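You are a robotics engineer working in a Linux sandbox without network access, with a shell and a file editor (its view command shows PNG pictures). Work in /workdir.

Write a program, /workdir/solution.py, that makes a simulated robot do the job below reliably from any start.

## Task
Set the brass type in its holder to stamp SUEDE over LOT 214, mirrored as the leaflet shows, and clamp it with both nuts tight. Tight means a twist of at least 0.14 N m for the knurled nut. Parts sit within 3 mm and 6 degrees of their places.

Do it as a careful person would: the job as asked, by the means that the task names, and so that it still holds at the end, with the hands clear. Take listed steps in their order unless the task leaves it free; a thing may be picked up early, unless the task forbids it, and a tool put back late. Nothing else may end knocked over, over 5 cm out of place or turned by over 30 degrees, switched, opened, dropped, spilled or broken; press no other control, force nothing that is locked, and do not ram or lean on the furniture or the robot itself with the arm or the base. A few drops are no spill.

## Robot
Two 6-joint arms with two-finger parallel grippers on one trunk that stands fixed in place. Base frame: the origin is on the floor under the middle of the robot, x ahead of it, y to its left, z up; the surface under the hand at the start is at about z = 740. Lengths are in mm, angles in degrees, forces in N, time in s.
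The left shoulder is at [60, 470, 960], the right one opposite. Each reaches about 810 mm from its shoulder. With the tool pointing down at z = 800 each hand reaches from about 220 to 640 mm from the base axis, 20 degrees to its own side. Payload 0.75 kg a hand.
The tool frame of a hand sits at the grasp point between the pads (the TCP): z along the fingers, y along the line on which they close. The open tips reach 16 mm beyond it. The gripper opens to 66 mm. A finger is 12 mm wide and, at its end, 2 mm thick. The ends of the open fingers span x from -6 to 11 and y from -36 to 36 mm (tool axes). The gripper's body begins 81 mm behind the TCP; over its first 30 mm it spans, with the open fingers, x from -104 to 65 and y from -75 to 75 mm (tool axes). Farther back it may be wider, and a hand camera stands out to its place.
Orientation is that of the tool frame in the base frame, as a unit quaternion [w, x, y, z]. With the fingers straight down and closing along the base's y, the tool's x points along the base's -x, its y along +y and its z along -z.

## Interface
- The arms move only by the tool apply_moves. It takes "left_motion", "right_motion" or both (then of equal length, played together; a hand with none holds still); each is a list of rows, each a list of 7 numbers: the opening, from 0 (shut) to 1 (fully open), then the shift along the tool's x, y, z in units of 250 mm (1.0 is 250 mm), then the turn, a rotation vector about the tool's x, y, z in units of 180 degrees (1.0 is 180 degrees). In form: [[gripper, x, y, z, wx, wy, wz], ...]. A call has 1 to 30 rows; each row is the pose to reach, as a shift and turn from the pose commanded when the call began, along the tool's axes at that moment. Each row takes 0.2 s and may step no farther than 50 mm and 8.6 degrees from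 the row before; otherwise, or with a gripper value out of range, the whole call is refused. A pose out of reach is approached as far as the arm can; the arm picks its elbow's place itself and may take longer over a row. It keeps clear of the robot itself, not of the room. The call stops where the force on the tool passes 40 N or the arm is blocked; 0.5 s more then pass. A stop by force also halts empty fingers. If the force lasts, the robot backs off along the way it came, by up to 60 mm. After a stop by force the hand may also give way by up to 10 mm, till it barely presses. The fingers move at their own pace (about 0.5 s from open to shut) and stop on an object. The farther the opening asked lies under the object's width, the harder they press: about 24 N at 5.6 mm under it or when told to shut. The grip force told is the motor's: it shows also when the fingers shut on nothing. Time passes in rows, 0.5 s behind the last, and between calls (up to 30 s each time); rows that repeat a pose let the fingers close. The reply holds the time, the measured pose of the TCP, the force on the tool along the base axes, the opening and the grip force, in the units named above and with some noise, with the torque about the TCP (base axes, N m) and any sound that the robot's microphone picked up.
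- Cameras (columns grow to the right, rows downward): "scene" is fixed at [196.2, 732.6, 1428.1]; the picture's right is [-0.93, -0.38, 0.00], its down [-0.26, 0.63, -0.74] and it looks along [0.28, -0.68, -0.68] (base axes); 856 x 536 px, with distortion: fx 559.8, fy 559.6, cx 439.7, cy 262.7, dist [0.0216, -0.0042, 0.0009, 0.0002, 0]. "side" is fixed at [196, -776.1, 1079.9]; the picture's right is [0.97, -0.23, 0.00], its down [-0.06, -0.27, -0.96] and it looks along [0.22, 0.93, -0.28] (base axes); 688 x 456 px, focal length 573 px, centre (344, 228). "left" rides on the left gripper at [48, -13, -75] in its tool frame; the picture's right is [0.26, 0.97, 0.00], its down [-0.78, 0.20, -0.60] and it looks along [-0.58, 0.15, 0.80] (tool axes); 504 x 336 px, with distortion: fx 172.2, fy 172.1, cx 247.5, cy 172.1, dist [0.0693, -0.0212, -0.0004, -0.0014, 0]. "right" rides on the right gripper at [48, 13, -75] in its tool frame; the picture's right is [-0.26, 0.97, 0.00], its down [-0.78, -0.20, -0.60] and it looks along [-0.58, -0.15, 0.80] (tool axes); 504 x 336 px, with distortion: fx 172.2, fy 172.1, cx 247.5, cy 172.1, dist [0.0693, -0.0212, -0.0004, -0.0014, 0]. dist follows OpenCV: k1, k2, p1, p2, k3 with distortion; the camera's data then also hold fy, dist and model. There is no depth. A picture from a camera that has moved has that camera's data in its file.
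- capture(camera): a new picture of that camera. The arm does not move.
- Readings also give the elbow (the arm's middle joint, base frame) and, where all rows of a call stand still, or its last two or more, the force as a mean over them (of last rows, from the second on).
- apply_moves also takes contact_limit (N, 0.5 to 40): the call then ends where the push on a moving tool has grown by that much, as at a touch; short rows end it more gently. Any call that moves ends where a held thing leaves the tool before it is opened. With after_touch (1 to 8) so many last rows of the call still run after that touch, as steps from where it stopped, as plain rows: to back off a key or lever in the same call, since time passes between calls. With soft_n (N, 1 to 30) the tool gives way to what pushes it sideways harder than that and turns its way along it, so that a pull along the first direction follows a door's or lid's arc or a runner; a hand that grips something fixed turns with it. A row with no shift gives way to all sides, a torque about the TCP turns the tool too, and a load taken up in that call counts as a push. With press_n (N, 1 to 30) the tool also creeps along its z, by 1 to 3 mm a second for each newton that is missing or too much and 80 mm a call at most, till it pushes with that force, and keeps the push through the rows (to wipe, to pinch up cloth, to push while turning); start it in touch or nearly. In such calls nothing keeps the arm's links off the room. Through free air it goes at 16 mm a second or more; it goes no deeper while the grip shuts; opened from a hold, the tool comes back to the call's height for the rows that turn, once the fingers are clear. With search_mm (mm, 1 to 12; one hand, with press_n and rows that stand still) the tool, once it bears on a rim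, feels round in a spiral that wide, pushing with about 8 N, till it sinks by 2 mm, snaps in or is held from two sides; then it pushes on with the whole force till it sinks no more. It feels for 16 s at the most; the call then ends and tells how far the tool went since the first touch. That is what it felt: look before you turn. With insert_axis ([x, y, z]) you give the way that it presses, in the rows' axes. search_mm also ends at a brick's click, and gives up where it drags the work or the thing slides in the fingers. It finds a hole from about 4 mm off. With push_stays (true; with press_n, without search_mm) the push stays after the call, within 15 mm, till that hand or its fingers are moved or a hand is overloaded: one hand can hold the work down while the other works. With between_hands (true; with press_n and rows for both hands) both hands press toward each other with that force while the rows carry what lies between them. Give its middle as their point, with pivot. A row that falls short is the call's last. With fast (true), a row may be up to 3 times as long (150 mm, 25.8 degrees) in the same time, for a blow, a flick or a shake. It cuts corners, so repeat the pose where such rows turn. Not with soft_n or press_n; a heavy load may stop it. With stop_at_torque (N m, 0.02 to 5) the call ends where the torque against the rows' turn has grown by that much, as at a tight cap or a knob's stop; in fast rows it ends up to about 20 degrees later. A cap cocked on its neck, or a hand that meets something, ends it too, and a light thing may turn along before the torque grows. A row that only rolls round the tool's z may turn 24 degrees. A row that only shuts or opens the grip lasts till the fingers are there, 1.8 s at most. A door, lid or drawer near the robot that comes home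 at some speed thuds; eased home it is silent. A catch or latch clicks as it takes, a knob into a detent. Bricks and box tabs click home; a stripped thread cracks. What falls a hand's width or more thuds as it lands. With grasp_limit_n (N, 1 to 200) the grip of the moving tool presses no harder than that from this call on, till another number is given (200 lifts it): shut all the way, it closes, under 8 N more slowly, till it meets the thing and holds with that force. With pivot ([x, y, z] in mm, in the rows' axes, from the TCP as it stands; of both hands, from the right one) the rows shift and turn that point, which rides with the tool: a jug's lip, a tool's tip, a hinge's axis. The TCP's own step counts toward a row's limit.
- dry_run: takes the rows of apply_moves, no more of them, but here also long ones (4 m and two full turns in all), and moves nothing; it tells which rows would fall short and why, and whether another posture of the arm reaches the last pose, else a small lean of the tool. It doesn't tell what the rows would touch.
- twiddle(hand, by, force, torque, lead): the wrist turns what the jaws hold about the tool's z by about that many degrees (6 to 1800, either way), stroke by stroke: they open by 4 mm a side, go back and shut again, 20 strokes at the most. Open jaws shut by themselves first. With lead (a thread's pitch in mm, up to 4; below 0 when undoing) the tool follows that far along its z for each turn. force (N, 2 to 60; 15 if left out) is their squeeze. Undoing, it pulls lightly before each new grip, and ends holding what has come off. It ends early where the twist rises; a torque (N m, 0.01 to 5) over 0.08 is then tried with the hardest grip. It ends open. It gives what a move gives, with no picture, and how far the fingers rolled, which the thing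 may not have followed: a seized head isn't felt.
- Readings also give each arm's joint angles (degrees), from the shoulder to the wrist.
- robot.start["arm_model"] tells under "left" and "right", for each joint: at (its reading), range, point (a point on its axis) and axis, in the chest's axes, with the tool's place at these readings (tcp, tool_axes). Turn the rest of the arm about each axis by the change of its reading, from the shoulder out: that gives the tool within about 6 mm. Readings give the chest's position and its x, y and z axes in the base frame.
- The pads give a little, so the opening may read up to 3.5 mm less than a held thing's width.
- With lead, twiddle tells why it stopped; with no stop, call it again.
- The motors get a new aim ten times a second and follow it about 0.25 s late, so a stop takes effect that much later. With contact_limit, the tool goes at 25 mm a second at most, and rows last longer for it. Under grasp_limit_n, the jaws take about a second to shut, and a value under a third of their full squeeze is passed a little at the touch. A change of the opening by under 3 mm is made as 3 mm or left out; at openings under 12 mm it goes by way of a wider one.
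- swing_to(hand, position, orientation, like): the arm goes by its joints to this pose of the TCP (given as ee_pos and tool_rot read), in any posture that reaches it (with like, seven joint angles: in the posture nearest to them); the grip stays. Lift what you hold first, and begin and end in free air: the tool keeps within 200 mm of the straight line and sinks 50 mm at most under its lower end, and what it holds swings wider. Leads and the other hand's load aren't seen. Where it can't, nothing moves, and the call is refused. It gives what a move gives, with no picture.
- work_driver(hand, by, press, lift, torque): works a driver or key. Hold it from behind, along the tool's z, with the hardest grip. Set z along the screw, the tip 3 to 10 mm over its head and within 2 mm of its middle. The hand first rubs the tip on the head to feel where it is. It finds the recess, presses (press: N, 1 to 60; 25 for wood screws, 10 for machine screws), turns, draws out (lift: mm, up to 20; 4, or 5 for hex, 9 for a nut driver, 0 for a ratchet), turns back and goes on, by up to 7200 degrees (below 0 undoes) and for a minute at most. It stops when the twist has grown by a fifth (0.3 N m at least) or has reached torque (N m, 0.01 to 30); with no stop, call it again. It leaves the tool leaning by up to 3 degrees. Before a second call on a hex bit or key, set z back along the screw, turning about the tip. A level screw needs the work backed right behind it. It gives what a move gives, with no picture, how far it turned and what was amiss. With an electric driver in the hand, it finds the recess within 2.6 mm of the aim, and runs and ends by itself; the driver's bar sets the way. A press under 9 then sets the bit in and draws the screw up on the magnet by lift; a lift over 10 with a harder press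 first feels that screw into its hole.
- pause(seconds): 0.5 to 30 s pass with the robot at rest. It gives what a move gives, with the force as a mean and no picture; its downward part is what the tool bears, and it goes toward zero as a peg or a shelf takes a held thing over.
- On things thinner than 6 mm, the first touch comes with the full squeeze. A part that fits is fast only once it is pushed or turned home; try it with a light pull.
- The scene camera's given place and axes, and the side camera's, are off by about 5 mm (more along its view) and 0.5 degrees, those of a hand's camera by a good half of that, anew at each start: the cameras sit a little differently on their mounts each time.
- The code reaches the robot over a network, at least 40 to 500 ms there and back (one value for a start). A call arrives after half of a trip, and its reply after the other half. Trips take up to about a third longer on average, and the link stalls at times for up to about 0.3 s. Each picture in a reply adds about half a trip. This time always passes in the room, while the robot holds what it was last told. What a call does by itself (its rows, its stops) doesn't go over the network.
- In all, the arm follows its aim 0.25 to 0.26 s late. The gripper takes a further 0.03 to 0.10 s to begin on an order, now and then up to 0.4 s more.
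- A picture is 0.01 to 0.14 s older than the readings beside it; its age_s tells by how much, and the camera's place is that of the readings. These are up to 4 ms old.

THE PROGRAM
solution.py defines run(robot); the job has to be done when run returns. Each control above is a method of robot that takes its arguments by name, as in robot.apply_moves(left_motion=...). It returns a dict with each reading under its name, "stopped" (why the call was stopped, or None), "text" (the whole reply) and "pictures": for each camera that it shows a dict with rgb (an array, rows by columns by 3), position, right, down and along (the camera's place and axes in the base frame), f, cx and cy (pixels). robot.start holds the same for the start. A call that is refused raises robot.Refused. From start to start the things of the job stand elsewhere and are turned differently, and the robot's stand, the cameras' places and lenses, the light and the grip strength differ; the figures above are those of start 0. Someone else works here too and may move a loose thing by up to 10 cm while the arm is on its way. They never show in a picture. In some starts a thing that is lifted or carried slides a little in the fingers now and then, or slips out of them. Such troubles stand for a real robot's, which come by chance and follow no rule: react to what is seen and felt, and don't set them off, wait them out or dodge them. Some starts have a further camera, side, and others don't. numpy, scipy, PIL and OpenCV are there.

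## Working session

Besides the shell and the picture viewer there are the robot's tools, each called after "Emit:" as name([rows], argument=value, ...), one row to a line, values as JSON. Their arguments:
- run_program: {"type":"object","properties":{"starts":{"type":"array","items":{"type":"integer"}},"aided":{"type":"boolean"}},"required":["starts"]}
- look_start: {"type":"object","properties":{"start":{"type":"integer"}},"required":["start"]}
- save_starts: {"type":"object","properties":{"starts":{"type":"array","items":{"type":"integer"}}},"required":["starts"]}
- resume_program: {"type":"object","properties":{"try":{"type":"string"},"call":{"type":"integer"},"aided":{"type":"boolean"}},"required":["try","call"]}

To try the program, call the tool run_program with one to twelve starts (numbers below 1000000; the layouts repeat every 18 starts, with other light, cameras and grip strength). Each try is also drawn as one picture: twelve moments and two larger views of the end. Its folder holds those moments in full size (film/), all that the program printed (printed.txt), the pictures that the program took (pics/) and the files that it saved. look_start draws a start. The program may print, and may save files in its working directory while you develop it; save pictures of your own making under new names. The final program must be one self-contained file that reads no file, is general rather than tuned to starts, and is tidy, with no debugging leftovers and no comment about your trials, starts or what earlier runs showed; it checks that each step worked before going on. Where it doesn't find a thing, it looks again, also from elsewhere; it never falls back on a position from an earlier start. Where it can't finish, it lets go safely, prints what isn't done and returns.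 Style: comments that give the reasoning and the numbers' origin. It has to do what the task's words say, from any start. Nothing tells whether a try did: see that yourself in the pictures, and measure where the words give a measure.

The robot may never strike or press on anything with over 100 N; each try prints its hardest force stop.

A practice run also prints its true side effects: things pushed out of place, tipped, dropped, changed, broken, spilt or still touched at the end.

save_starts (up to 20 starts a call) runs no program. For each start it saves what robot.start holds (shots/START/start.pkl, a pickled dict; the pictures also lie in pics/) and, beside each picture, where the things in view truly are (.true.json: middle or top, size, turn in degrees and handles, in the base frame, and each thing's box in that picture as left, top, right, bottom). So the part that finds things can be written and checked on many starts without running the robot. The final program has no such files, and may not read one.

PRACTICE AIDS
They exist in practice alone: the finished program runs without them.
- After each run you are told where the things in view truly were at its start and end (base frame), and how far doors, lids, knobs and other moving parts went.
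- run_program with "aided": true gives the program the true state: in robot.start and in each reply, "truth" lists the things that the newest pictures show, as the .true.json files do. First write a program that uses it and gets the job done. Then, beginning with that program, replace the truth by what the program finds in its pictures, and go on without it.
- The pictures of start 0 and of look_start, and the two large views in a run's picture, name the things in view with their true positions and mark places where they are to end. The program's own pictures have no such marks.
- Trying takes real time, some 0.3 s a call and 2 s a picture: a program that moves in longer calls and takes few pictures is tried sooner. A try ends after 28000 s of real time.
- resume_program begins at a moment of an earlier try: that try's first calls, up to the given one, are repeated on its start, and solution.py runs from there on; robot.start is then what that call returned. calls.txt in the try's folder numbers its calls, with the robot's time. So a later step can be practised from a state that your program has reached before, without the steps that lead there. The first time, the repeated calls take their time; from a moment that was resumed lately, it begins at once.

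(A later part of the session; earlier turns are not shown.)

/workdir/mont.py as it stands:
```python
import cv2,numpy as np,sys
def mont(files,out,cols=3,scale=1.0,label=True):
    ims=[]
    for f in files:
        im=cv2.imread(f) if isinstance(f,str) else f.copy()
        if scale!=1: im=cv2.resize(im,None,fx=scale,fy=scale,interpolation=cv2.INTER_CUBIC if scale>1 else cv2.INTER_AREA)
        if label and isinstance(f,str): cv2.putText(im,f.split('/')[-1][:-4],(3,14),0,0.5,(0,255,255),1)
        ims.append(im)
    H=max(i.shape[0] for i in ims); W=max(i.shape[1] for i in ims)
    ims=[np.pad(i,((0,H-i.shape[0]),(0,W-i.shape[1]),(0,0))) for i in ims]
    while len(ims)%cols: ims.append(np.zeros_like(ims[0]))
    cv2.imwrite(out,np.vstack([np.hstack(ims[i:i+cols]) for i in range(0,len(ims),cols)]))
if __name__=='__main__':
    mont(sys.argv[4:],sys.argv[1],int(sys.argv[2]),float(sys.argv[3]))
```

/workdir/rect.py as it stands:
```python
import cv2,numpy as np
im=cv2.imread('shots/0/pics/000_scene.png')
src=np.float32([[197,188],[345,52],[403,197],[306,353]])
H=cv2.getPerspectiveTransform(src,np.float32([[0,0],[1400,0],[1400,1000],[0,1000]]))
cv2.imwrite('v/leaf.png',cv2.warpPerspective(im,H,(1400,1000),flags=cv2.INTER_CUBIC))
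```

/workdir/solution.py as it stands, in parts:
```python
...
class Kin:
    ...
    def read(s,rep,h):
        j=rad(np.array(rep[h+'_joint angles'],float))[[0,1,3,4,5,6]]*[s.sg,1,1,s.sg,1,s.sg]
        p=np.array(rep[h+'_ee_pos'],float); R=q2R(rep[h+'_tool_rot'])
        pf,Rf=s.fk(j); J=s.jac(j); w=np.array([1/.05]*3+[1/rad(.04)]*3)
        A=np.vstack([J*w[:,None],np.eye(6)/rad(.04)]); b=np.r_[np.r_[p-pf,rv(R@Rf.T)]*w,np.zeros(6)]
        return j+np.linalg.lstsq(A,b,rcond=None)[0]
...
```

View /workdir/v/a.png

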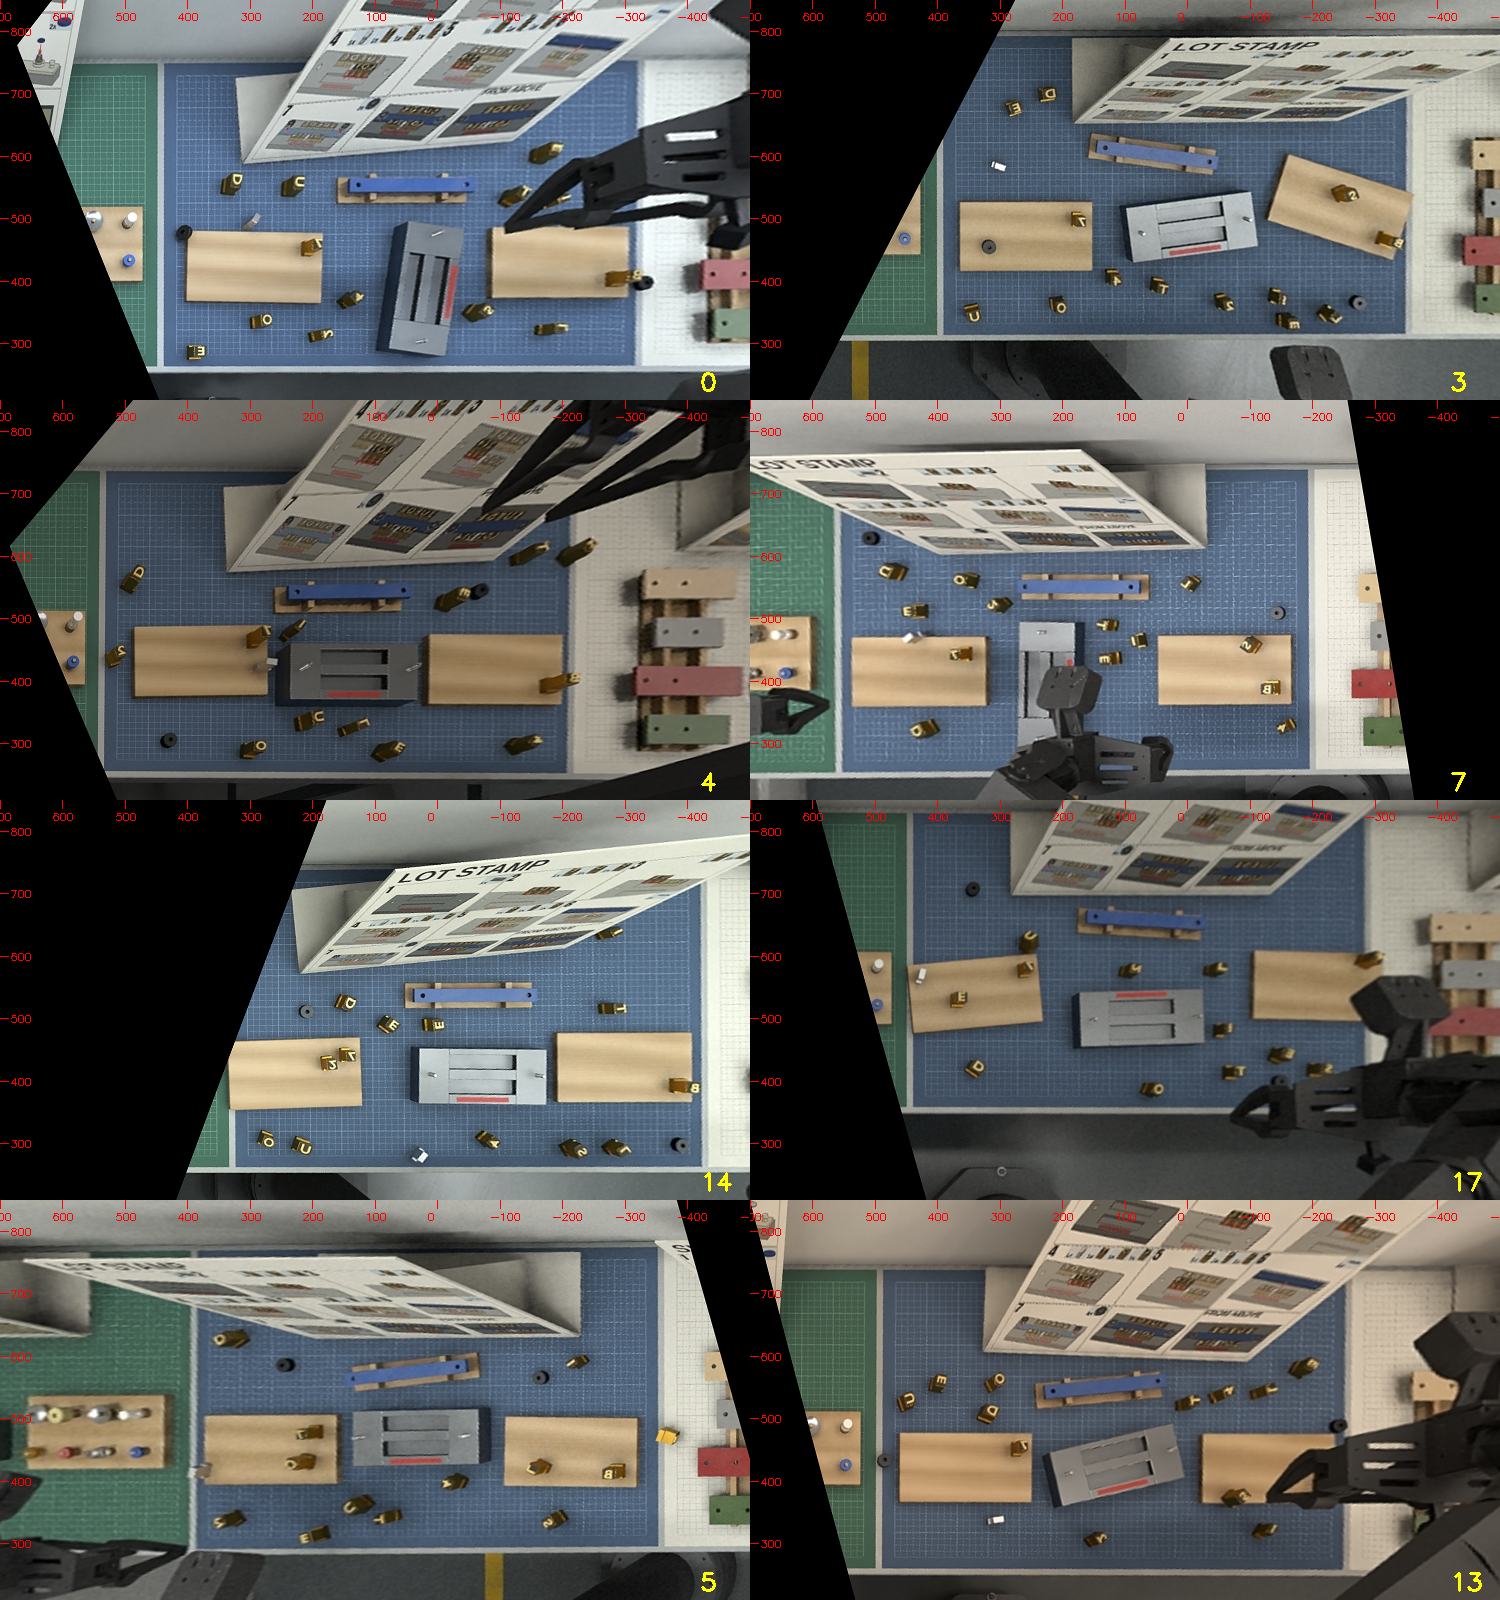

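```bash
cd /workdir; mkdir -p old; mv src/*.py old/; mv t[0-9].py rect.py old/
cat > src/10_util.py <<'E'
import cv2
import numpy as np
from scipy import ndimage
from scipy.spatial.transform import Rotation

rad, deg, norm = np.radians, np.degrees, np.linalg.norm
X, Y, Z = np.eye(3)
DOWN = np.diag([-1.0, 1.0, -1.0])   # fingers down, closing along y
MAT_Z = 740.0                       # the mat's top defines the height of all that is measured


class Trouble(Exception):
    """A step did not work out; the caller looks again and tries another way."""


# ---------------------------------------------------------------- poses (4 x 4 matrices, mm)

def turn(vector):
    return cv2.Rodrigues(np.asarray(vector, float))[0]


def turn_of(R):
    return Rotation.from_matrix(R).as_rotvec()


def about(axis, degrees):
    return turn(np.asarray(axis, float) * rad(degrees))


def pose(p=(0, 0, 0), R=None):
    T = np.eye(4)
    T[:3, 3] = p
    if R is not None:
        T[:3, :3] = R
    return T


def inv(T):
    return pose(-T[:3, :3].T @ T[:3, 3], T[:3, :3].T)


def apply(T, points):
    return np.asarray(points, float) @ T[:3, :3].T + T[:3, 3]


def shifted(T, by):
    return pose(T[:3, 3] + by, T[:3, :3])


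def between(A, B, share):
    R = turn(turn_of(B[:3, :3] @ A[:3, :3].T) * share) @ A[:3, :3]
    return pose(A[:3, 3] + share * (B[:3, 3] - A[:3, 3]), R)


def angle(A, B):
    """Degrees between the orientations of two poses."""
    return deg(np.arccos(np.clip((np.sum(A[:3, :3] * B[:3, :3]) - 1) / 2, -1, 1)))


def tilt(T):
    return deg(np.arccos(np.clip(T[2, 2], -1, 1)))


def yaw(T):
    return deg(np.arctan2(T[1, 0] - T[0, 1], T[0, 0] + T[1, 1]))


def unit(v):
    return v / np.maximum(norm(v, axis=-1, keepdims=True), 1e-9)


def wrap(value, period):
    return (value + period / 2) % period - period / 2


def nearest_rotation(M):
    u, _, v = np.linalg.svd(M)
    return u @ v

E
cat > src/20_camera.py <<'E'

# ---------------------------------------------------------------- pictures

MAT_COLOUR = np.array([0.82, 1.0, 1.23])    # the blue mat's r : g : b under neutral light


def white_balance(rgb):
    """Gains that give the mat, the one large blue thing in view, its neutral colour."""
    c = cv2.GaussianBlur(rgb, (0, 0), 1.5).reshape(-1, 3) + 1.0
    c = c[(c[:, 2] > 1.08 * c[:, 0]) & (c[:, 2] > 1.03 * c[:, 1]) & (c[:, 2] > 50)]
    if len(c) < 500:
        return np.ones(3)
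    blueness = c[:, 2] / c[:, 0]
    c = c[blueness > np.percentile(blueness, 40)]
    return MAT_COLOUR / np.median(c / c[:, 1:2], axis=0)


def is_mat(rgb):
    r, g, b = cv2.split(cv2.GaussianBlur(rgb, (0, 0), 1.5) + 4)
    return (b > 1.22 * r) & (b > 1.09 * g) & (g > 1.08 * r) & (b > 35) & (b < 1.55 * g)


def sample(image, uv):
    """The image's values at pixel positions of any shape (..., 2)."""
    flat = uv.reshape(-1, 2).astype(np.float32)
    grid = np.resize(flat, (len(flat) // 1024 + 1, 1024, 2))    # remap limits the side lengths
    out = cv2.remap(image, grid, None, cv2.INTER_LINEAR, borderMode=cv2.BORDER_REPLICATE)
    return out.reshape(-1, *image.shape[2:])[:len(flat)].reshape(uv.shape[:-1] + image.shape[2:])


class View:
    """A colour-balanced picture with the pose T of its camera."""

    def __init__(self, picture, gains):
        self.rgb = (picture["rgb"] * gains).astype(np.float32)
        axes = np.array([picture["right"], picture["down"], picture["along"]], float).T
        self.T = pose(picture["position"], nearest_rotation(axes))
        self.f = np.array([picture["f"], picture.get("fy", picture["f"])], float)
        self.c = np.array([picture["cx"], picture["cy"]]) - 0.5     # to array indices
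        self.dist = np.array(picture.get("dist", np.zeros(5)), float)
        self.clear = np.ones(self.rgb.shape[:2], np.float32)        # 0 where the fingers are

    @property
    def eye(self):
        return self.T[:3, 3]

    def pixels(self, points):
        c = (np.asarray(points, float) - self.eye) @ self.T[:3, :3]
        z = np.maximum(c[..., 2], 1e-3)
        x, y = np.clip(c[..., 0] / z, -20, 20), np.clip(c[..., 1] / z, -20, 20)
        r2 = np.minimum(x * x + y * y, 3.4)     # the lens model folds back beyond the corners
        k1, k2, p1, p2, k3 = self.dist
        g = 1 + r2 * (k1 + r2 * (k2 + r2 * k3))
        u = x * g + 2 * p1 * x * y + p2 * (r2 + 2 * x * x)
        v = y * g + 2 * p2 * x * y + p1 * (r2 + 2 * y * y)
        return np.stack([u, v], -1) * self.f + self.c

    def rays(self, uv):
        """Directions of sight in the camera's own axes."""
        K = np.array([[self.f[0], 0, self.c[0]], [0, self.f[1], self.c[1]], [0, 0, 1]])
        xy = cv2.undistortPointsIter(np.asarray(uv, float).reshape(-1, 1, 2), K, self.dist,
                                     None, None, (cv2.TERM_CRITERIA_COUNT, 20, 0))
        return np.c_[xy[:, 0], np.ones(len(xy))]

    def sees(self, uv):
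        height, width = self.clear.shape
        inside = (uv > 2).all(-1) & (uv[..., 0] < width - 3) & (uv[..., 1] < height - 3)
        return inside & (sample(self.clear, uv) > 0.99)


def grid_ridges(view):
    """Sub-pixel points on the mat's light lines: position, normal and strength."""
    grey = np.log(view.rgb @ np.float32([0.4, 0.4, 0.2]) + 8)
    x, sigma = np.arange(-5.0, 6), 1.15
    bell = np.exp(-x * x / 2 / sigma ** 2)
    bell /= bell.sum()
    second = (x * x / sigma ** 4 - 1 / sigma ** 2) * bell
    kernels = bell, x / sigma ** 2 * bell, second - second.sum() * bell
    gx, gy, gxx, gyy, gxy = (cv2.sepFilter2D(grey, -1, kernels[i], kernels[j])
                             for i, j in ((1, 0), (0, 1), (2, 0), (0, 2), (1, 1)))
    mean, spread = (gxx + gyy) / 2, np.hypot((gxx - gyy) / 2, gxy)
    strength = np.maximum(spread - mean, 1e-6)
    keep = ndimage.minimum_filter(is_mat(view.rgb) & (view.clear > 0), 5, mode="constant")
    a = 0.5 * np.arctan2(cv2.GaussianBlur(-2 * gxy * strength * keep, (0, 0), 1.2),
                         cv2.GaussianBlur((gyy - gxx) * strength * keep, (0, 0), 1.2))
    normal = np.stack([np.cos(a), np.sin(a)], -1)
    offset = normal * ((gx * normal[..., 0] + gy * normal[..., 1]) / strength)[..., None]
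    keep &= (strength > 0.012) & (abs(offset) < 0.6).all(-1) & (abs(mean + spread) < 0.4 * strength)
    return np.argwhere(keep)[:, ::-1] + offset[keep], normal[keep], strength[keep]


def locate_on_grid(view, rough):
    """The camera's true pose from the mat's 10 mm grid, or None.

    Every fifth line is bolder, so x and y are known modulo 50 mm. With `rough`, view.T may be
    off by several degrees and 15 mm; else by about a degree and 3 mm.
    """
    uv, normal, strength = grid_ridges(view)
    if len(uv) < 400:
        return None
    R, height = view.T[:3, :3], view.eye[2] - MAT_Z
    ray = view.rays(uv)
    keep = (unit(ray) @ R[2] < -0.45) & (norm(ray[:, :2], axis=1) < 1.5)
    if keep.sum() < 400:
        return None
    uv, normal, strength, ray = uv[keep], normal[keep], strength[keep], ray[keep]
    across = view.rays(uv + normal)
    plane = unit(np.cross(ray, view.rays(uv + normal[:, ::-1] * [-1, 1])))

    # Each line lies along x or y, which gives a first orientation and tells the two apart.
    for _ in range(25 if rough else 1):
        n = plane @ R.T
        along = (abs(n[:, 1]) < abs(n[:, 0])).astype(int)
        skew = n[np.arange(len(n)), along]
        if rough:
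            J, w = np.cross(n, np.eye(3)[along]), strength ** 2 / (1 + (skew / 0.2) ** 2) ** 2
            R = turn(-np.linalg.solve((J.T * w) @ J + 1e-9 * np.eye(3), J.T @ (w * skew))) @ R
    axis, rows, straight = 1 - along, np.arange(len(uv)), abs(skew) < 0.25

    # Height and phase are the strongest 10 mm period in the patch that shows both families best.
    d = ray @ R.T
    slope, ground = d[rows, axis] / -d[:, 2], d[:, :2] / -d[:, 2:] * height
    w = straight * strength * unit(d)[:, 2] ** 2
    seeds = ground[::25]
    support = [np.exp(-((seeds[:, None] - ground[axis == a]) ** 2).sum(2) / 2450) @ w[axis == a]
               for a in (0, 1)]
    distance = norm(ground - seeds[np.argmax(np.minimum(*support))], axis=1)
    w = w * np.exp(-distance ** 2 / 3200)
    heights = height + np.linspace(-1, 1, 101) * (25 if rough else 5)
    waves = np.array([np.exp(0.2j * np.pi * np.outer(heights, slope[axis == a])) @ w[axis == a]
                      for a in (0, 1)])
    best = np.argmax(abs(waves).sum(0))
    eye = np.r_[-np.angle(waves[:, best]) * 5 / np.pi, heights[best]]

    # Gauss-Newton on the distances to the nearest lines, growing outward from that patch.
    for radius, scale in ((40, 2), (40, 1.5), (50, 1), (65, 1), (80, 0.8), (100, 0.8), (130, 0.7),
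                          (170, 0.6), (250, 0.5), (400, 0.5), (400, 0.4), (400, 0.4)):
        d, d_across = ray @ R.T, across @ R.T
        slope = d[rows, axis] / -d[:, 2]
        mm_per_px = abs(eye[2] * (d_across[rows, axis] / -d_across[:, 2] - slope)) + 1e-6
        place = eye[axis] + eye[2] * slope
        line = np.round(place / 10)
        miss = (place - 10 * line) / mm_per_px
        gradient = (np.eye(3)[axis] + slope[:, None] * Z) * eye[2] / -d[:, 2:]
        J = np.c_[axis == 0, axis == 1, slope, np.cross(d, gradient)] / mm_per_px[:, None]
        usable = straight & (mm_per_px < 2)
        w = usable * (distance < radius) * np.minimum(strength / np.median(strength), 2)
        w = w / (1 + (miss / scale) ** 2) ** 2
        H = (J.T * w) @ J + np.diag([1e-3] * 3 + [1e3] * 3)
        step = -np.linalg.solve(H, J.T @ (w * miss))
        eye, R = eye + step[:3], turn(step[3:]) @ R
    fits = usable & (abs(miss) < 0.5)
    if (fits.sum() < 400 or strength[fits].sum() < 0.8 * strength[usable].sum()
            or 0.3 * np.sqrt(np.diag(np.linalg.inv(H))[:3]).max() > 0.3):
        return None
    if not rough:
        return pose(np.r_[view.eye[:2] + wrap(eye[:2] - view.eye[:2], 10), MAT_Z + eye[2]], R)
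    for a in (0, 1):
        groups = [strength[fits & (axis == a) & (line % 5 == k)] for k in range(5)]
        bold = np.array([g.mean() if len(g) > 10 else 0 for g in groups])
        if bold.min() == 0 or bold.max() < 1.15 * np.sort(bold)[-2]:
            return None
        eye[a] -= 10 * np.argmax(bold)
    return pose(eye + MAT_Z * Z, R)

E
cat > src/30_arm.py <<'E'

# ---------------------------------------------------------------- the arm

# From arm_model: upper arm (300 mm long, cranked by 59.55), forearm, wrist to TCP.
UPPER, CRANK, FOREARM, HAND = 305.85, np.arctan2(59.55, 300), 300.0, 199.8
# Joints: heading, shoulder, elbow, forearm roll, wrist pitch, wrist roll. These limits stay
# inside the real ones, and off the stretched elbow and the straight wrist.
LOWEST, HIGHEST = rad([-150, -40, 29, -100, 14, -168]), rad([150, 67.5, 165, 100, 120, 168])
OPEN = 66.0


def joint_frames(shoulder, q):
    """Tool pose, and each joint's axis and a point on it."""
    heading = turn(Z * q[0])
    elbow = shoulder + heading @ [np.sin(q[1] + CRANK), 0, np.cos(q[1] + CRANK)] * UPPER
    fore = heading @ turn(Y * (q[1] + q[2] - np.pi / 2))
    wrist = elbow + fore[:, 0] * FOREARM
    hand = fore @ turn(X * q[3]) @ turn(Y * q[4])
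    R = (hand @ turn(X * q[5]))[:, ::-1] * [-1, 1, 1]
    axes = np.array([Z, heading[:, 1], heading[:, 1], fore[:, 0], hand[:, 1], hand[:, 0]])
    points = np.array([shoulder, shoulder, elbow, wrist, wrist, wrist])
    return pose(wrist + hand[:, 0] * HAND, R), axes, points


def solve_joints(shoulder, T):
    """Elbow-up joint angles for tool poses (..., 4, 4); NaN where out of reach."""
    R = T[..., :3, :3]
    wrist = T[..., :3, 3] - R[..., 2] * HAND - shoulder
    out, span = norm(wrist[..., :2], axis=-1), norm(wrist, axis=-1)
    cosine = (UPPER ** 2 + span ** 2 - FOREARM ** 2) / (2 * UPPER * span)
    upper = np.arctan2(out, wrist[..., 2]) - np.arccos(np.where(cosine < 1, cosine, np.nan))
    fore = np.arctan2(out - UPPER * np.sin(upper), wrist[..., 2] - UPPER * np.cos(upper))
    heading = np.arctan2(wrist[..., 1], wrist[..., 0])
    c, s = np.cos(heading), np.sin(heading)
    ahead = np.stack([c * np.sin(fore), s * np.sin(fore), np.cos(fore)], -1)
    side = np.stack([-s, c, 0 * c], -1)
    M = np.stack([ahead, side, np.cross(ahead, side)], -2) @ R
    return np.stack([heading, upper - CRANK, fore - upper + CRANK,
                     np.arctan2(M[..., 1, 2], -M[..., 2, 2]), np.arccos(M[..., 0, 2].clip(-1, 1)),
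                     np.arctan2(M[..., 0, 1], -M[..., 0, 0])], -1)


def weight_torques(q):
    """Rough gravity torque on each joint (N m), for links of 0.8, 0.7 and 0.9 kg."""
    q1, q2, q3, q4 = (q[..., j] for j in range(1, 5))
    level, steep = np.sin(q1 + q2), -np.cos(q1 + q2)
    hand = 0.79 * (level * np.cos(q4) - steep * np.cos(q3) * np.sin(q4))
    elbow = 3.68 * level + hand
    return np.stack([0 * q1, 6.0 * np.sin(q1 + CRANK) + elbow, elbow,
                     -0.79 * level * np.sin(q3) * np.sin(q4),
                     0.79 * (level * np.cos(q3) * np.cos(q4) - steep * np.sin(q4)), 0 * q1], -1)


class Arm:
    """One arm with its camera. Poses are true ones, in the frame of the mat's grid.

    The readings differ from the truth by joint offsets, wrist sag, the camera's seat and the
    grid's phase; all are fitted to the camera poses that the grid gives.
    """

    # Unknowns and their expected sizes: 6 joint offsets, wrist sag (per N m), the camera's
    # turn and shift on its seat, the shoulder's shift against the grid.
    SPREAD = np.r_[rad([0.7, 0.5, 0.5, 3, 3, 3, 0.1, 0.3, 0.3, 0.3]), 3.5, 3.5, 3.5, 30, 30, 1.5]
    TYPICAL = np.r_[np.zeros(6), rad(-0.2), np.zeros(9)]

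    def __init__(self, robot, name):
        self.robot, self.name = robot, name
        self.side = 1.0 if name == "left" else -1.0
        start = robot.start
        model, chest = start["arm_model"][name], np.array(start["chest position"], float)
        self.shoulder = np.round(chest) + model["point"][1]
        self.gains = white_balance(start["pictures"][name]["rgb"])
        # The camera's nominal seat, as the robot's description gives it.
        right, along = [0.2561 * self.side, 0.9667, 0], [-0.5768, 0.153 * self.side, 0.8024]
        self.seat = pose([48.1, -12.8 * self.side, -74.2],
                         nearest_rotation(np.array([right, np.cross(along, right), along]).T))
        self.fit, self.sightings = self.TYPICAL.copy(), []
        self.drift = np.zeros(3)        # what the last close picture left unexplained
        self.bias = np.zeros((2, 6))    # learnt corrections of the friction band's two edges
        self.opening = OPEN
        self.take(start)
        self.command = self.nominal(self.q - self.band(self.q).mean(0))

    # ---- kinematics and calibration

    def nominal(self, q):
        return joint_frames(self.shoulder, q)[0]

    def joint_errors(self, q):
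        return self.fit[:6] + self.fit[6] * weight_torques(q) * [0, 0, 0, 1, 1, 0]

    def tool_at(self, q):
        return shifted(self.nominal(q + self.joint_errors(q)), self.fit[13:] + self.drift)

    @property
    def tool(self):
        return self.tool_at(self.q)

    @property
    def camera(self):
        """The camera's true pose in the tool frame."""
        return pose(self.seat[:3, 3] + self.fit[10:13], turn(self.fit[7:10]) @ self.seat[:3, :3])

    def joints_for(self, T):
        q = solve_joints(self.shoulder + self.fit[13:] + self.drift, T)
        return q - self.joint_errors(q)

    def slack(self, T):
        """Degrees left to the nearest joint limit at tool poses T; negative if out of reach."""
        q = self.joints_for(T)
        return np.nan_to_num(deg(np.minimum(q - LOWEST, HIGHEST - q).min(-1)), nan=-99)

    def calibrate(self):
        """Robust least squares over the sightings, to about 0.3 mm and 0.1 degrees each."""
        self.drift = np.zeros(3)
        precision = np.r_[np.full(3, 1 / 0.3), np.full(3, 1 / rad(0.1))]
        for scale in (1e3, 10, 4, 3) if len(self.sightings) < 12 else (3,):
            H, g = np.diag(self.SPREAD ** -2), (self.TYPICAL - self.fit) / self.SPREAD ** 2
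            for q, seen in self.sightings[-40:]:
                T, axes, points = joint_frames(self.shoulder + self.fit[13:], q + self.joint_errors(q))
                C, J = T @ self.camera, np.zeros((6, 16))
                J[:, :6] = np.c_[np.cross(axes, C[:3, 3] - points), axes].T
                J[:, 6] = J[:, 3:5] @ weight_torques(q)[3:5]
                J[3:, 7:10] = J[:3, 10:13] = T[:3, :3]
                J[:3, 13:] = np.eye(3)
                miss = np.r_[wrap(seen[:3, 3] - C[:3, 3], 50), turn_of(seen[:3, :3] @ C[:3, :3].T)]
                J, miss = J * precision[:, None], miss * precision
                w = 1 / (1 + miss @ miss / 6 / scale ** 2)
                H, g = H + w * J.T @ J, g + w * J.T @ miss
            self.fit = self.fit + np.linalg.solve(H, g)

    def look(self):
        """Takes a picture, locates it on the grid if it can, and learns from that."""
        view = View(self.robot.capture(camera=self.name)["pictures"][self.name], self.gains)
        self.q = solve_joints(self.shoulder, view.T @ inv(self.seat))
        view.q, view.arm = self.q, self
        view.T = self.tool @ self.camera
        mask_fingers(view, self.tool, self.gap)
        rough = len(self.sightings) < 6
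        view.located = locate_on_grid(view, rough)
        if view.located is not None:
            self.sightings.append((self.q, view.located))
            self.calibrate()
        self.place(view)
        self.drift = self.drift + (view.T @ inv(self.camera) - self.tool)[:3, 3]
        return view

    def place(self, view):
        """Gives the view its best known pose."""
        view.T = self.tool_at(view.q) @ self.camera
        if view.located is not None:
            view.T = pose(view.eye + wrap(view.located[:3, 3] - view.eye, 50), view.located[:3, :3])

    # ---- readings

    def take(self, reply):
        """Joint angles come in steps of 0.1 degrees; the finer TCP reading sharpens them."""
        self.reply = reply
        self.gap = reply[self.name + "_finger_gap"]
        q = rad(np.delete(reply[self.name + "_joint angles"], 2)) * np.where(
            [1, 0, 0, 1, 0, 1], -self.side, 1)
        T, axes, points = joint_frames(self.shoulder, q)
        w, x, y, z = reply[self.name + "_tool_rot"]
        miss = np.r_[reply[self.name + "_ee_pos"] - T[:3, 3],
                     turn_of(Rotation.from_quat([x, y, z, w]).as_matrix() @ T[:3, :3].T)]
        precision = np.r_[np.full(3, rad(0.04) / 0.05), np.ones(3)]
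        J = np.c_[np.cross(axes, T[:3, 3] - points), axes].T * precision[:, None]
        self.q = q + np.linalg.solve(J.T @ J + np.eye(6), J.T @ (miss * precision))

    # ---- motion

    def band(self, q):
        """Where each joint rests against its aim after rising and after falling.

        Friction and sag both grow with the load; the figures (degrees, and degrees per N m)
        are a line fit to the readings after free moves.
        """
        load = weight_torques(q)
        return self.bias + rad([[-0.17, -0.51, -0.57, -0.11, -0.17, -0.2]
                                + load * [0, 0.11, 0.18, 0.65, 0.4, 0],
                                [0.15, 0.51, 0.36, 0.14, 0.2, 0.14]
                                + load * [0, 0.28, 0.11, 0.65, 0.4, 0]])

    def aim_for(self, q, way):
        """The command that brings the joints to q, `way` being +1, -1 or 0 (at ease) for each."""
        low, high = self.band(q)
        return self.nominal(q - (low + high) / 2 + way * (high - low) / 2)

    def send(self, commands, opening=None, hold=0, **options):
        """Plays commanded poses as rows, splitting those that step too far."""
        if opening is not None:
            self.opening = float(np.clip(opening, 0, OPEN))
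        rows, last = [], self.command
        for T in commands:
            parts = int(max(norm(T[:3, 3] - last[:3, 3]) / 48, angle(T, last) / 8.2)) + 1
            rows += [between(last, T, (k + 1) / parts) for k in range(parts)]
            last = T
        rows += [last] * hold
        for first in range(0, len(rows), 30):
            steps = [inv(self.command) @ T for T in rows[first:first + 30]]
            motion = np.round([[self.opening / OPEN, *T[:3, 3] / 250, *turn_of(T[:3, :3]) / np.pi]
                               for T in steps], 4)
            self.take(self.robot.apply_moves(**{self.name + "_motion": motion.tolist()}, **options))
            self.command = self.command @ pose(motion[-1, 1:4] * 250, turn(motion[-1, 4:] * np.pi))
            if self.reply["stopped"]:
                self.forget_command()
                raise Trouble(f"the {self.name} arm was stopped: {self.reply['stopped']}")

    def forget_command(self):
        """The command is not told after a stop, so take it to be where the arm is at ease."""
        self.command = self.aim_for(self.q, 0)

    def follow(self, path, opening=None, ease=True, free=True, **options):
        """Goes through joint positions, one a row, leading each joint by its friction.

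        With `ease` the aim ends in the middle of the friction band, where nothing creeps.
        """
        path = np.vstack([self.q, path])
        ways = np.clip(np.diff(path, axis=0) / rad(0.04), -1, 1)
        commands = [self.aim_for(q, way) for q, way in zip(path, [ways[0], *ways])]
        if ease:
            commands += [commands[-1], commands[-1], self.aim_for(path[-1], 0)]
        self.send(commands, opening, **options)
        if free:
            self.learn(self.q - path[-1], ways[-1] * (abs(path[-1] - path[0]) > rad(0.3)))

    def learn(self, miss, way):
        """Shifts the band toward what was seen: mostly the edge in use, the other one less."""
        miss = np.clip(miss, -rad(1), rad(1)) * abs(way)
        self.bias += miss * np.where([way > 0, way < 0], 0.35, 0.2)

    def swing(self, q, opening=None, **options):
        """A straight line in joint space, at up to 35 mm and 7 degrees a row."""
        A, B = self.tool, self.tool_at(q)
        rows = int(max(norm(A[:3, 3] - B[:3, 3]) / 35, deg(abs(q - self.q)).max() / 7)) + 1
        shares = np.r_[np.arange(1, rows) / rows, 1 - 0.2 / rows, 1]
        self.follow(self.q + np.outer(shares, q - self.q), opening, **options)

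    def line(self, T, opening=None, step=12.0, **options):
        """A straight line to a tool pose, at `step` mm a row."""
        start = self.tool
        rows = int(max(norm(T[:3, 3] - start[:3, 3]) / step, angle(T, start) / 5)) + 1
        path = self.joints_for(np.array([between(start, T, (k + 1) / rows) for k in range(rows)]))
        if np.isnan(path).any():
            raise Trouble("a straight move leaves the arm's reach")
        self.follow(path, opening, **options)

    def glide(self, goals, point=(0, 0, 0), opening=None, free=True, **options):
        """Brings a point of the tool through nearby goals by shifting the command only.

        Turning the command makes the wrist jump by half a degree; plain shifts do not, so they
        are the finer means. Each shift is solved for on a model of the joints' friction.
        """
        q, command, commands = self.q, self.command, []
        low, high = self.band(q)
        for goal in goals:
            for _ in range(60):
                aim = solve_joints(self.shoulder, command)
                if np.isnan(aim).any():
                    raise Trouble("a fine move leaves the arm's reach")
                moved = np.clip(q, aim + low, aim + high)
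                miss = goal - apply(self.tool_at(moved), point)
                if norm(miss) < 0.05:
                    break
                command = shifted(command, 0.8 * miss)
            q = moved
            commands.append(command)
        before = self.q
        self.send(commands, opening, **options)
        if free:
            self.learn(self.q - q, np.sign(q - before) * (abs(q - before) > rad(0.02)))

    def resync(self):
        """In free air: an absolute move, after which the commanded pose is known again."""
        self.bias[:] = 0
        T = self.aim_for(self.q, 0)
        x, y, z, w = Rotation.from_matrix(T[:3, :3]).as_quat().tolist()
        self.take(self.robot.swing_to(hand=self.name, position=T[:3, 3].tolist(),
                                      orientation=[w, x, y, z],
                                      like=self.reply[self.name + "_joint angles"]))
        self.command = T

E
cat > src/dev.py <<'E'

# ---- development only
import pickle, time, traceback
np.set_printoptions(precision=2,suppress=True,linewidth=170)
class Spy:
    def __init__(s,r): s.r=r; s.start=r.start; s.Refused=r.Refused; s.log=[('start',{},r.start)]; s.truth=r.start.get('truth')
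    def __getattr__(s,name):
        def call(**kw):
            rep=getattr(s.r,name)(**kw); s.log.append((name,kw,rep)); return rep
        return call
VIEWS=[]; DUMP={}
_look=Arm.look
def look(self,*a,**k):
    v=_look(self,*a,**k); v.call=len(self.robot.log)-1; v.gap=self.gap; v.cam=self.camera; VIEWS.append(v); return v
Arm.look=look
def dump(spy):
    vs=[dict(call=v.call,T=v.T,arm=v.arm.name,gains=v.arm.gains,gap=v.gap,cam=v.arm.camera,q=v.q,located=v.located,tag=getattr(v,'tag',None)) for v in VIEWS]
    fits={v.arm.name:v.arm.fit for v in VIEWS}
    pickle.dump(dict(log=spy.log,views=vs,fits=fits,dump=DUMP),open('log.pkl','wb'))
def run(robot):
    spy=Spy(robot)
    try: main(spy)
    finally: dump(spy)
E
cat > lib.py <<'E'
import glob,pickle,sys,json,time
for f in sorted(glob.glob('/workdir/src/[0-9]*.py')): exec(compile(open(f).read(),f,'exec'))
from mont import mont
np.set_printoptions(precision=2,suppress=True,linewidth=170)
def load(run):
    d=pickle.load(open(sorted(glob.glob(f'/workdir/runs/{run}*/log.pkl'))[-1],'rb')); V=[]
    for m in d['views']:
        v=View(d['log'][m['call']][2]['pictures'][m['arm']],m['gains']); v.__dict__.update(m); v.tool=v.T@inv(v.cam); mask_fingers(v,v.tool,v.gap); V.append(v)
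    return d,V
def bgr(a): return np.ascontiguousarray(np.clip(a,0,255).astype(np.uint8)[...,::-1])
def rect(v,T,x0,x1,y0,y1,s,img=None):
    """plane z=0 of frame T, x to the right, y up"""
    xs,ys=np.arange(x0,x1,s)+s/2,np.arange(y1,y0,-s)-s/2
    P=np.stack([*np.meshgrid(xs,ys),np.zeros((len(ys),len(xs)))],-1)
    return cv2.remap(v.rgb if img is None else img,v.pixels(apply(T,P)).astype(np.float32),None,cv2.INTER_CUBIC)
E
cat > src/25_stub.py <<'E'
def mask_fingers(view,tool,gap): pass
E
cat > exp1.py <<'E'
def quickcal(arms,ymid):
    for a in arms:
        a.resync()
    for a in arms:
        s=a.side
        for x,dy,yw,lx,ly in [(370,110,0,0,0),(400,230,60,0,15),(420,120,-60,10,-20),(380,200,120,-15,0),(440,130,0,-20,0),(380,260,-100,0,-15),(360,120,30,20,10),(420,200,-30,0,20)]:
            T=pose([x,ymid+s*dy,860],about(X,lx)@about(Y,ly)@about(Z,yw*s)@DOWN)
            if a.slack(T)<0: print('skip'); continue
            a.swing(a.joints_for(T)); e=(a.tool-T)[:3,3]; v=a.look()
            print(a.name,v.located is not None,'err',e,'drift',a.drift)
        print(deg(a.fit[:10]),a.fit[10:])
        a.swing(a.joints_for(pose([300,s*330,920],DOWN)))
def main(robot):
    arms=[Arm(robot,'left'),Arm(robot,'right')]; L,R=arms
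    th=robot.start['truth']; th=th['things'] if isinstance(th,dict) else th
    hold=[t for t in th if t['name']=='type holder'][0]
    quickcal(arms,hold['centre'][1])
    rng=np.random.default_rng(0); a=L
    for i in range(14):
        while True:
            T=pose([rng.uniform(330,480),rng.uniform(60,300),815],about(Z,rng.uniform(-120,120))@about(Y,rng.uniform(-25,25))@DOWN)
            if a.slack(T)>2 and a.slack(shifted(T,30*Z))>2: break
        a.swing(a.joints_for(shifted(T,30*Z))); e0=(a.tool-shifted(T,30*Z))[:3,3]
        a.line(shifted(T,12*Z),ease=False,step=8); o=[(a.tool-shifted(T,12*Z))[:3,3]]
        for z in (6,3,1.5,0):
            G=shifted(T,z*Z)
            if i%2: a.glide([G[:3,3]])
            else: a.line(G,ease=False)
            o.append((a.tool-G)[:3,3])
        print('glide' if i%2 else 'line ',e0,*o,'%.2f'%angle(a.tool,T))
        a.line(shifted(T,30*Z)); print('      up',(a.tool-shifted(T,30*Z))[:3,3],deg(a.bias[:,:3]).ravel())
    # one hand seen by the other
    R.swing(R.joints_for(pose([380,-60,900],DOWN)),opening=30)
    for yw in (0,90,-90):
        TR=pose([380,-60,900],about(Z,yw)@DOWN); R.swing(R.joints_for(TR))
        T=pose([390,130,870],about(Z,-90)@about(Y,-45)@DOWN)
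        print('slack',L.slack(T)); L.swing(L.joints_for(T)); v=L.look(); v.tag=('hand',R.tool,R.gap)
E
cat > build.sh <<'E'
#!/bin/bash
# build.sh [exp.py]: development build; build.sh final: the plain program
cd /workdir
if [ "$1" = final ]; then cat src/[0-9]*.py > solution.py; else cat src/[0-9]*.py src/dev.py $1 > solution.py; fi
python3 -m py_compile solution.py
E
chmod +x build.sh; ./build.sh exp1.py; python3 - <<'E'
from lib import *
S=np.array([60,470,960.]); q=rad([-40,30,70,20,60,-100.]); T,ax,pt=joint_frames(S,q); print(deg(solve_joints(S,T)))
c=[(pt[1]+pt[2])/2,(pt[2]+pt[3])/2,pt[3]+T[:3,2]*90]; m=[.8,.7,.9]
print([round(sum(m[i]*9.81e-3*np.cross(c[i]-pt[j],[0,0,-1])@ax[j] for i in range(f,3)),2) for j,f in ((1,0),(2,1),(3,2),(4,2))],weight_torques(q))
class Rb: start=pickle.load(open('shots/0/start.pkl','rb'))
for n in ('left','right'):
    a=Arm(Rb,n); print(deg(a.q),a.nominal(a.q)[:3,3],Rb.start[n+'_ee_pos'],(a.nominal(a.q)@a.seat)[:3].T.ravel(),Rb.start['pictures'][n]['position'],Rb.start['pictures'][n]['right'])
E
```

```text
[ -40.   30.   70.   20.   60. -100.]
[np.float64(7.86), np.float64(3.9), np.float64(-0.23), np.float64(0.25)] [ 0.    7.86  3.9  -0.23  0.25  0.  ]
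[-41.91  12.68  81.12   0.01  87.02 -41.85] [ 372.92  189.2  1019.9 ] [372.9, 189.2, 1019.9] [  -0.26    0.97    0.01    0.78    0.2     0.59    0.57    0.16   -0.81  325.6   175.73 1094.48] [ 325.3  176.1 1094.7] [-0.26  0.97  0.01]
[42.61 16.04 84.4  -0.03 80.16 42.56] [ 378.81 -176.91  977.71] [378.8, -176.9, 977.7] [   0.26    0.97   -0.01    0.78   -0.2     0.59    0.57   -0.16   -0.81  331.24 -163.6  1052.17] [ 331.8 -163.3 1052.1] [ 0.26  0.97 -0.01]
```

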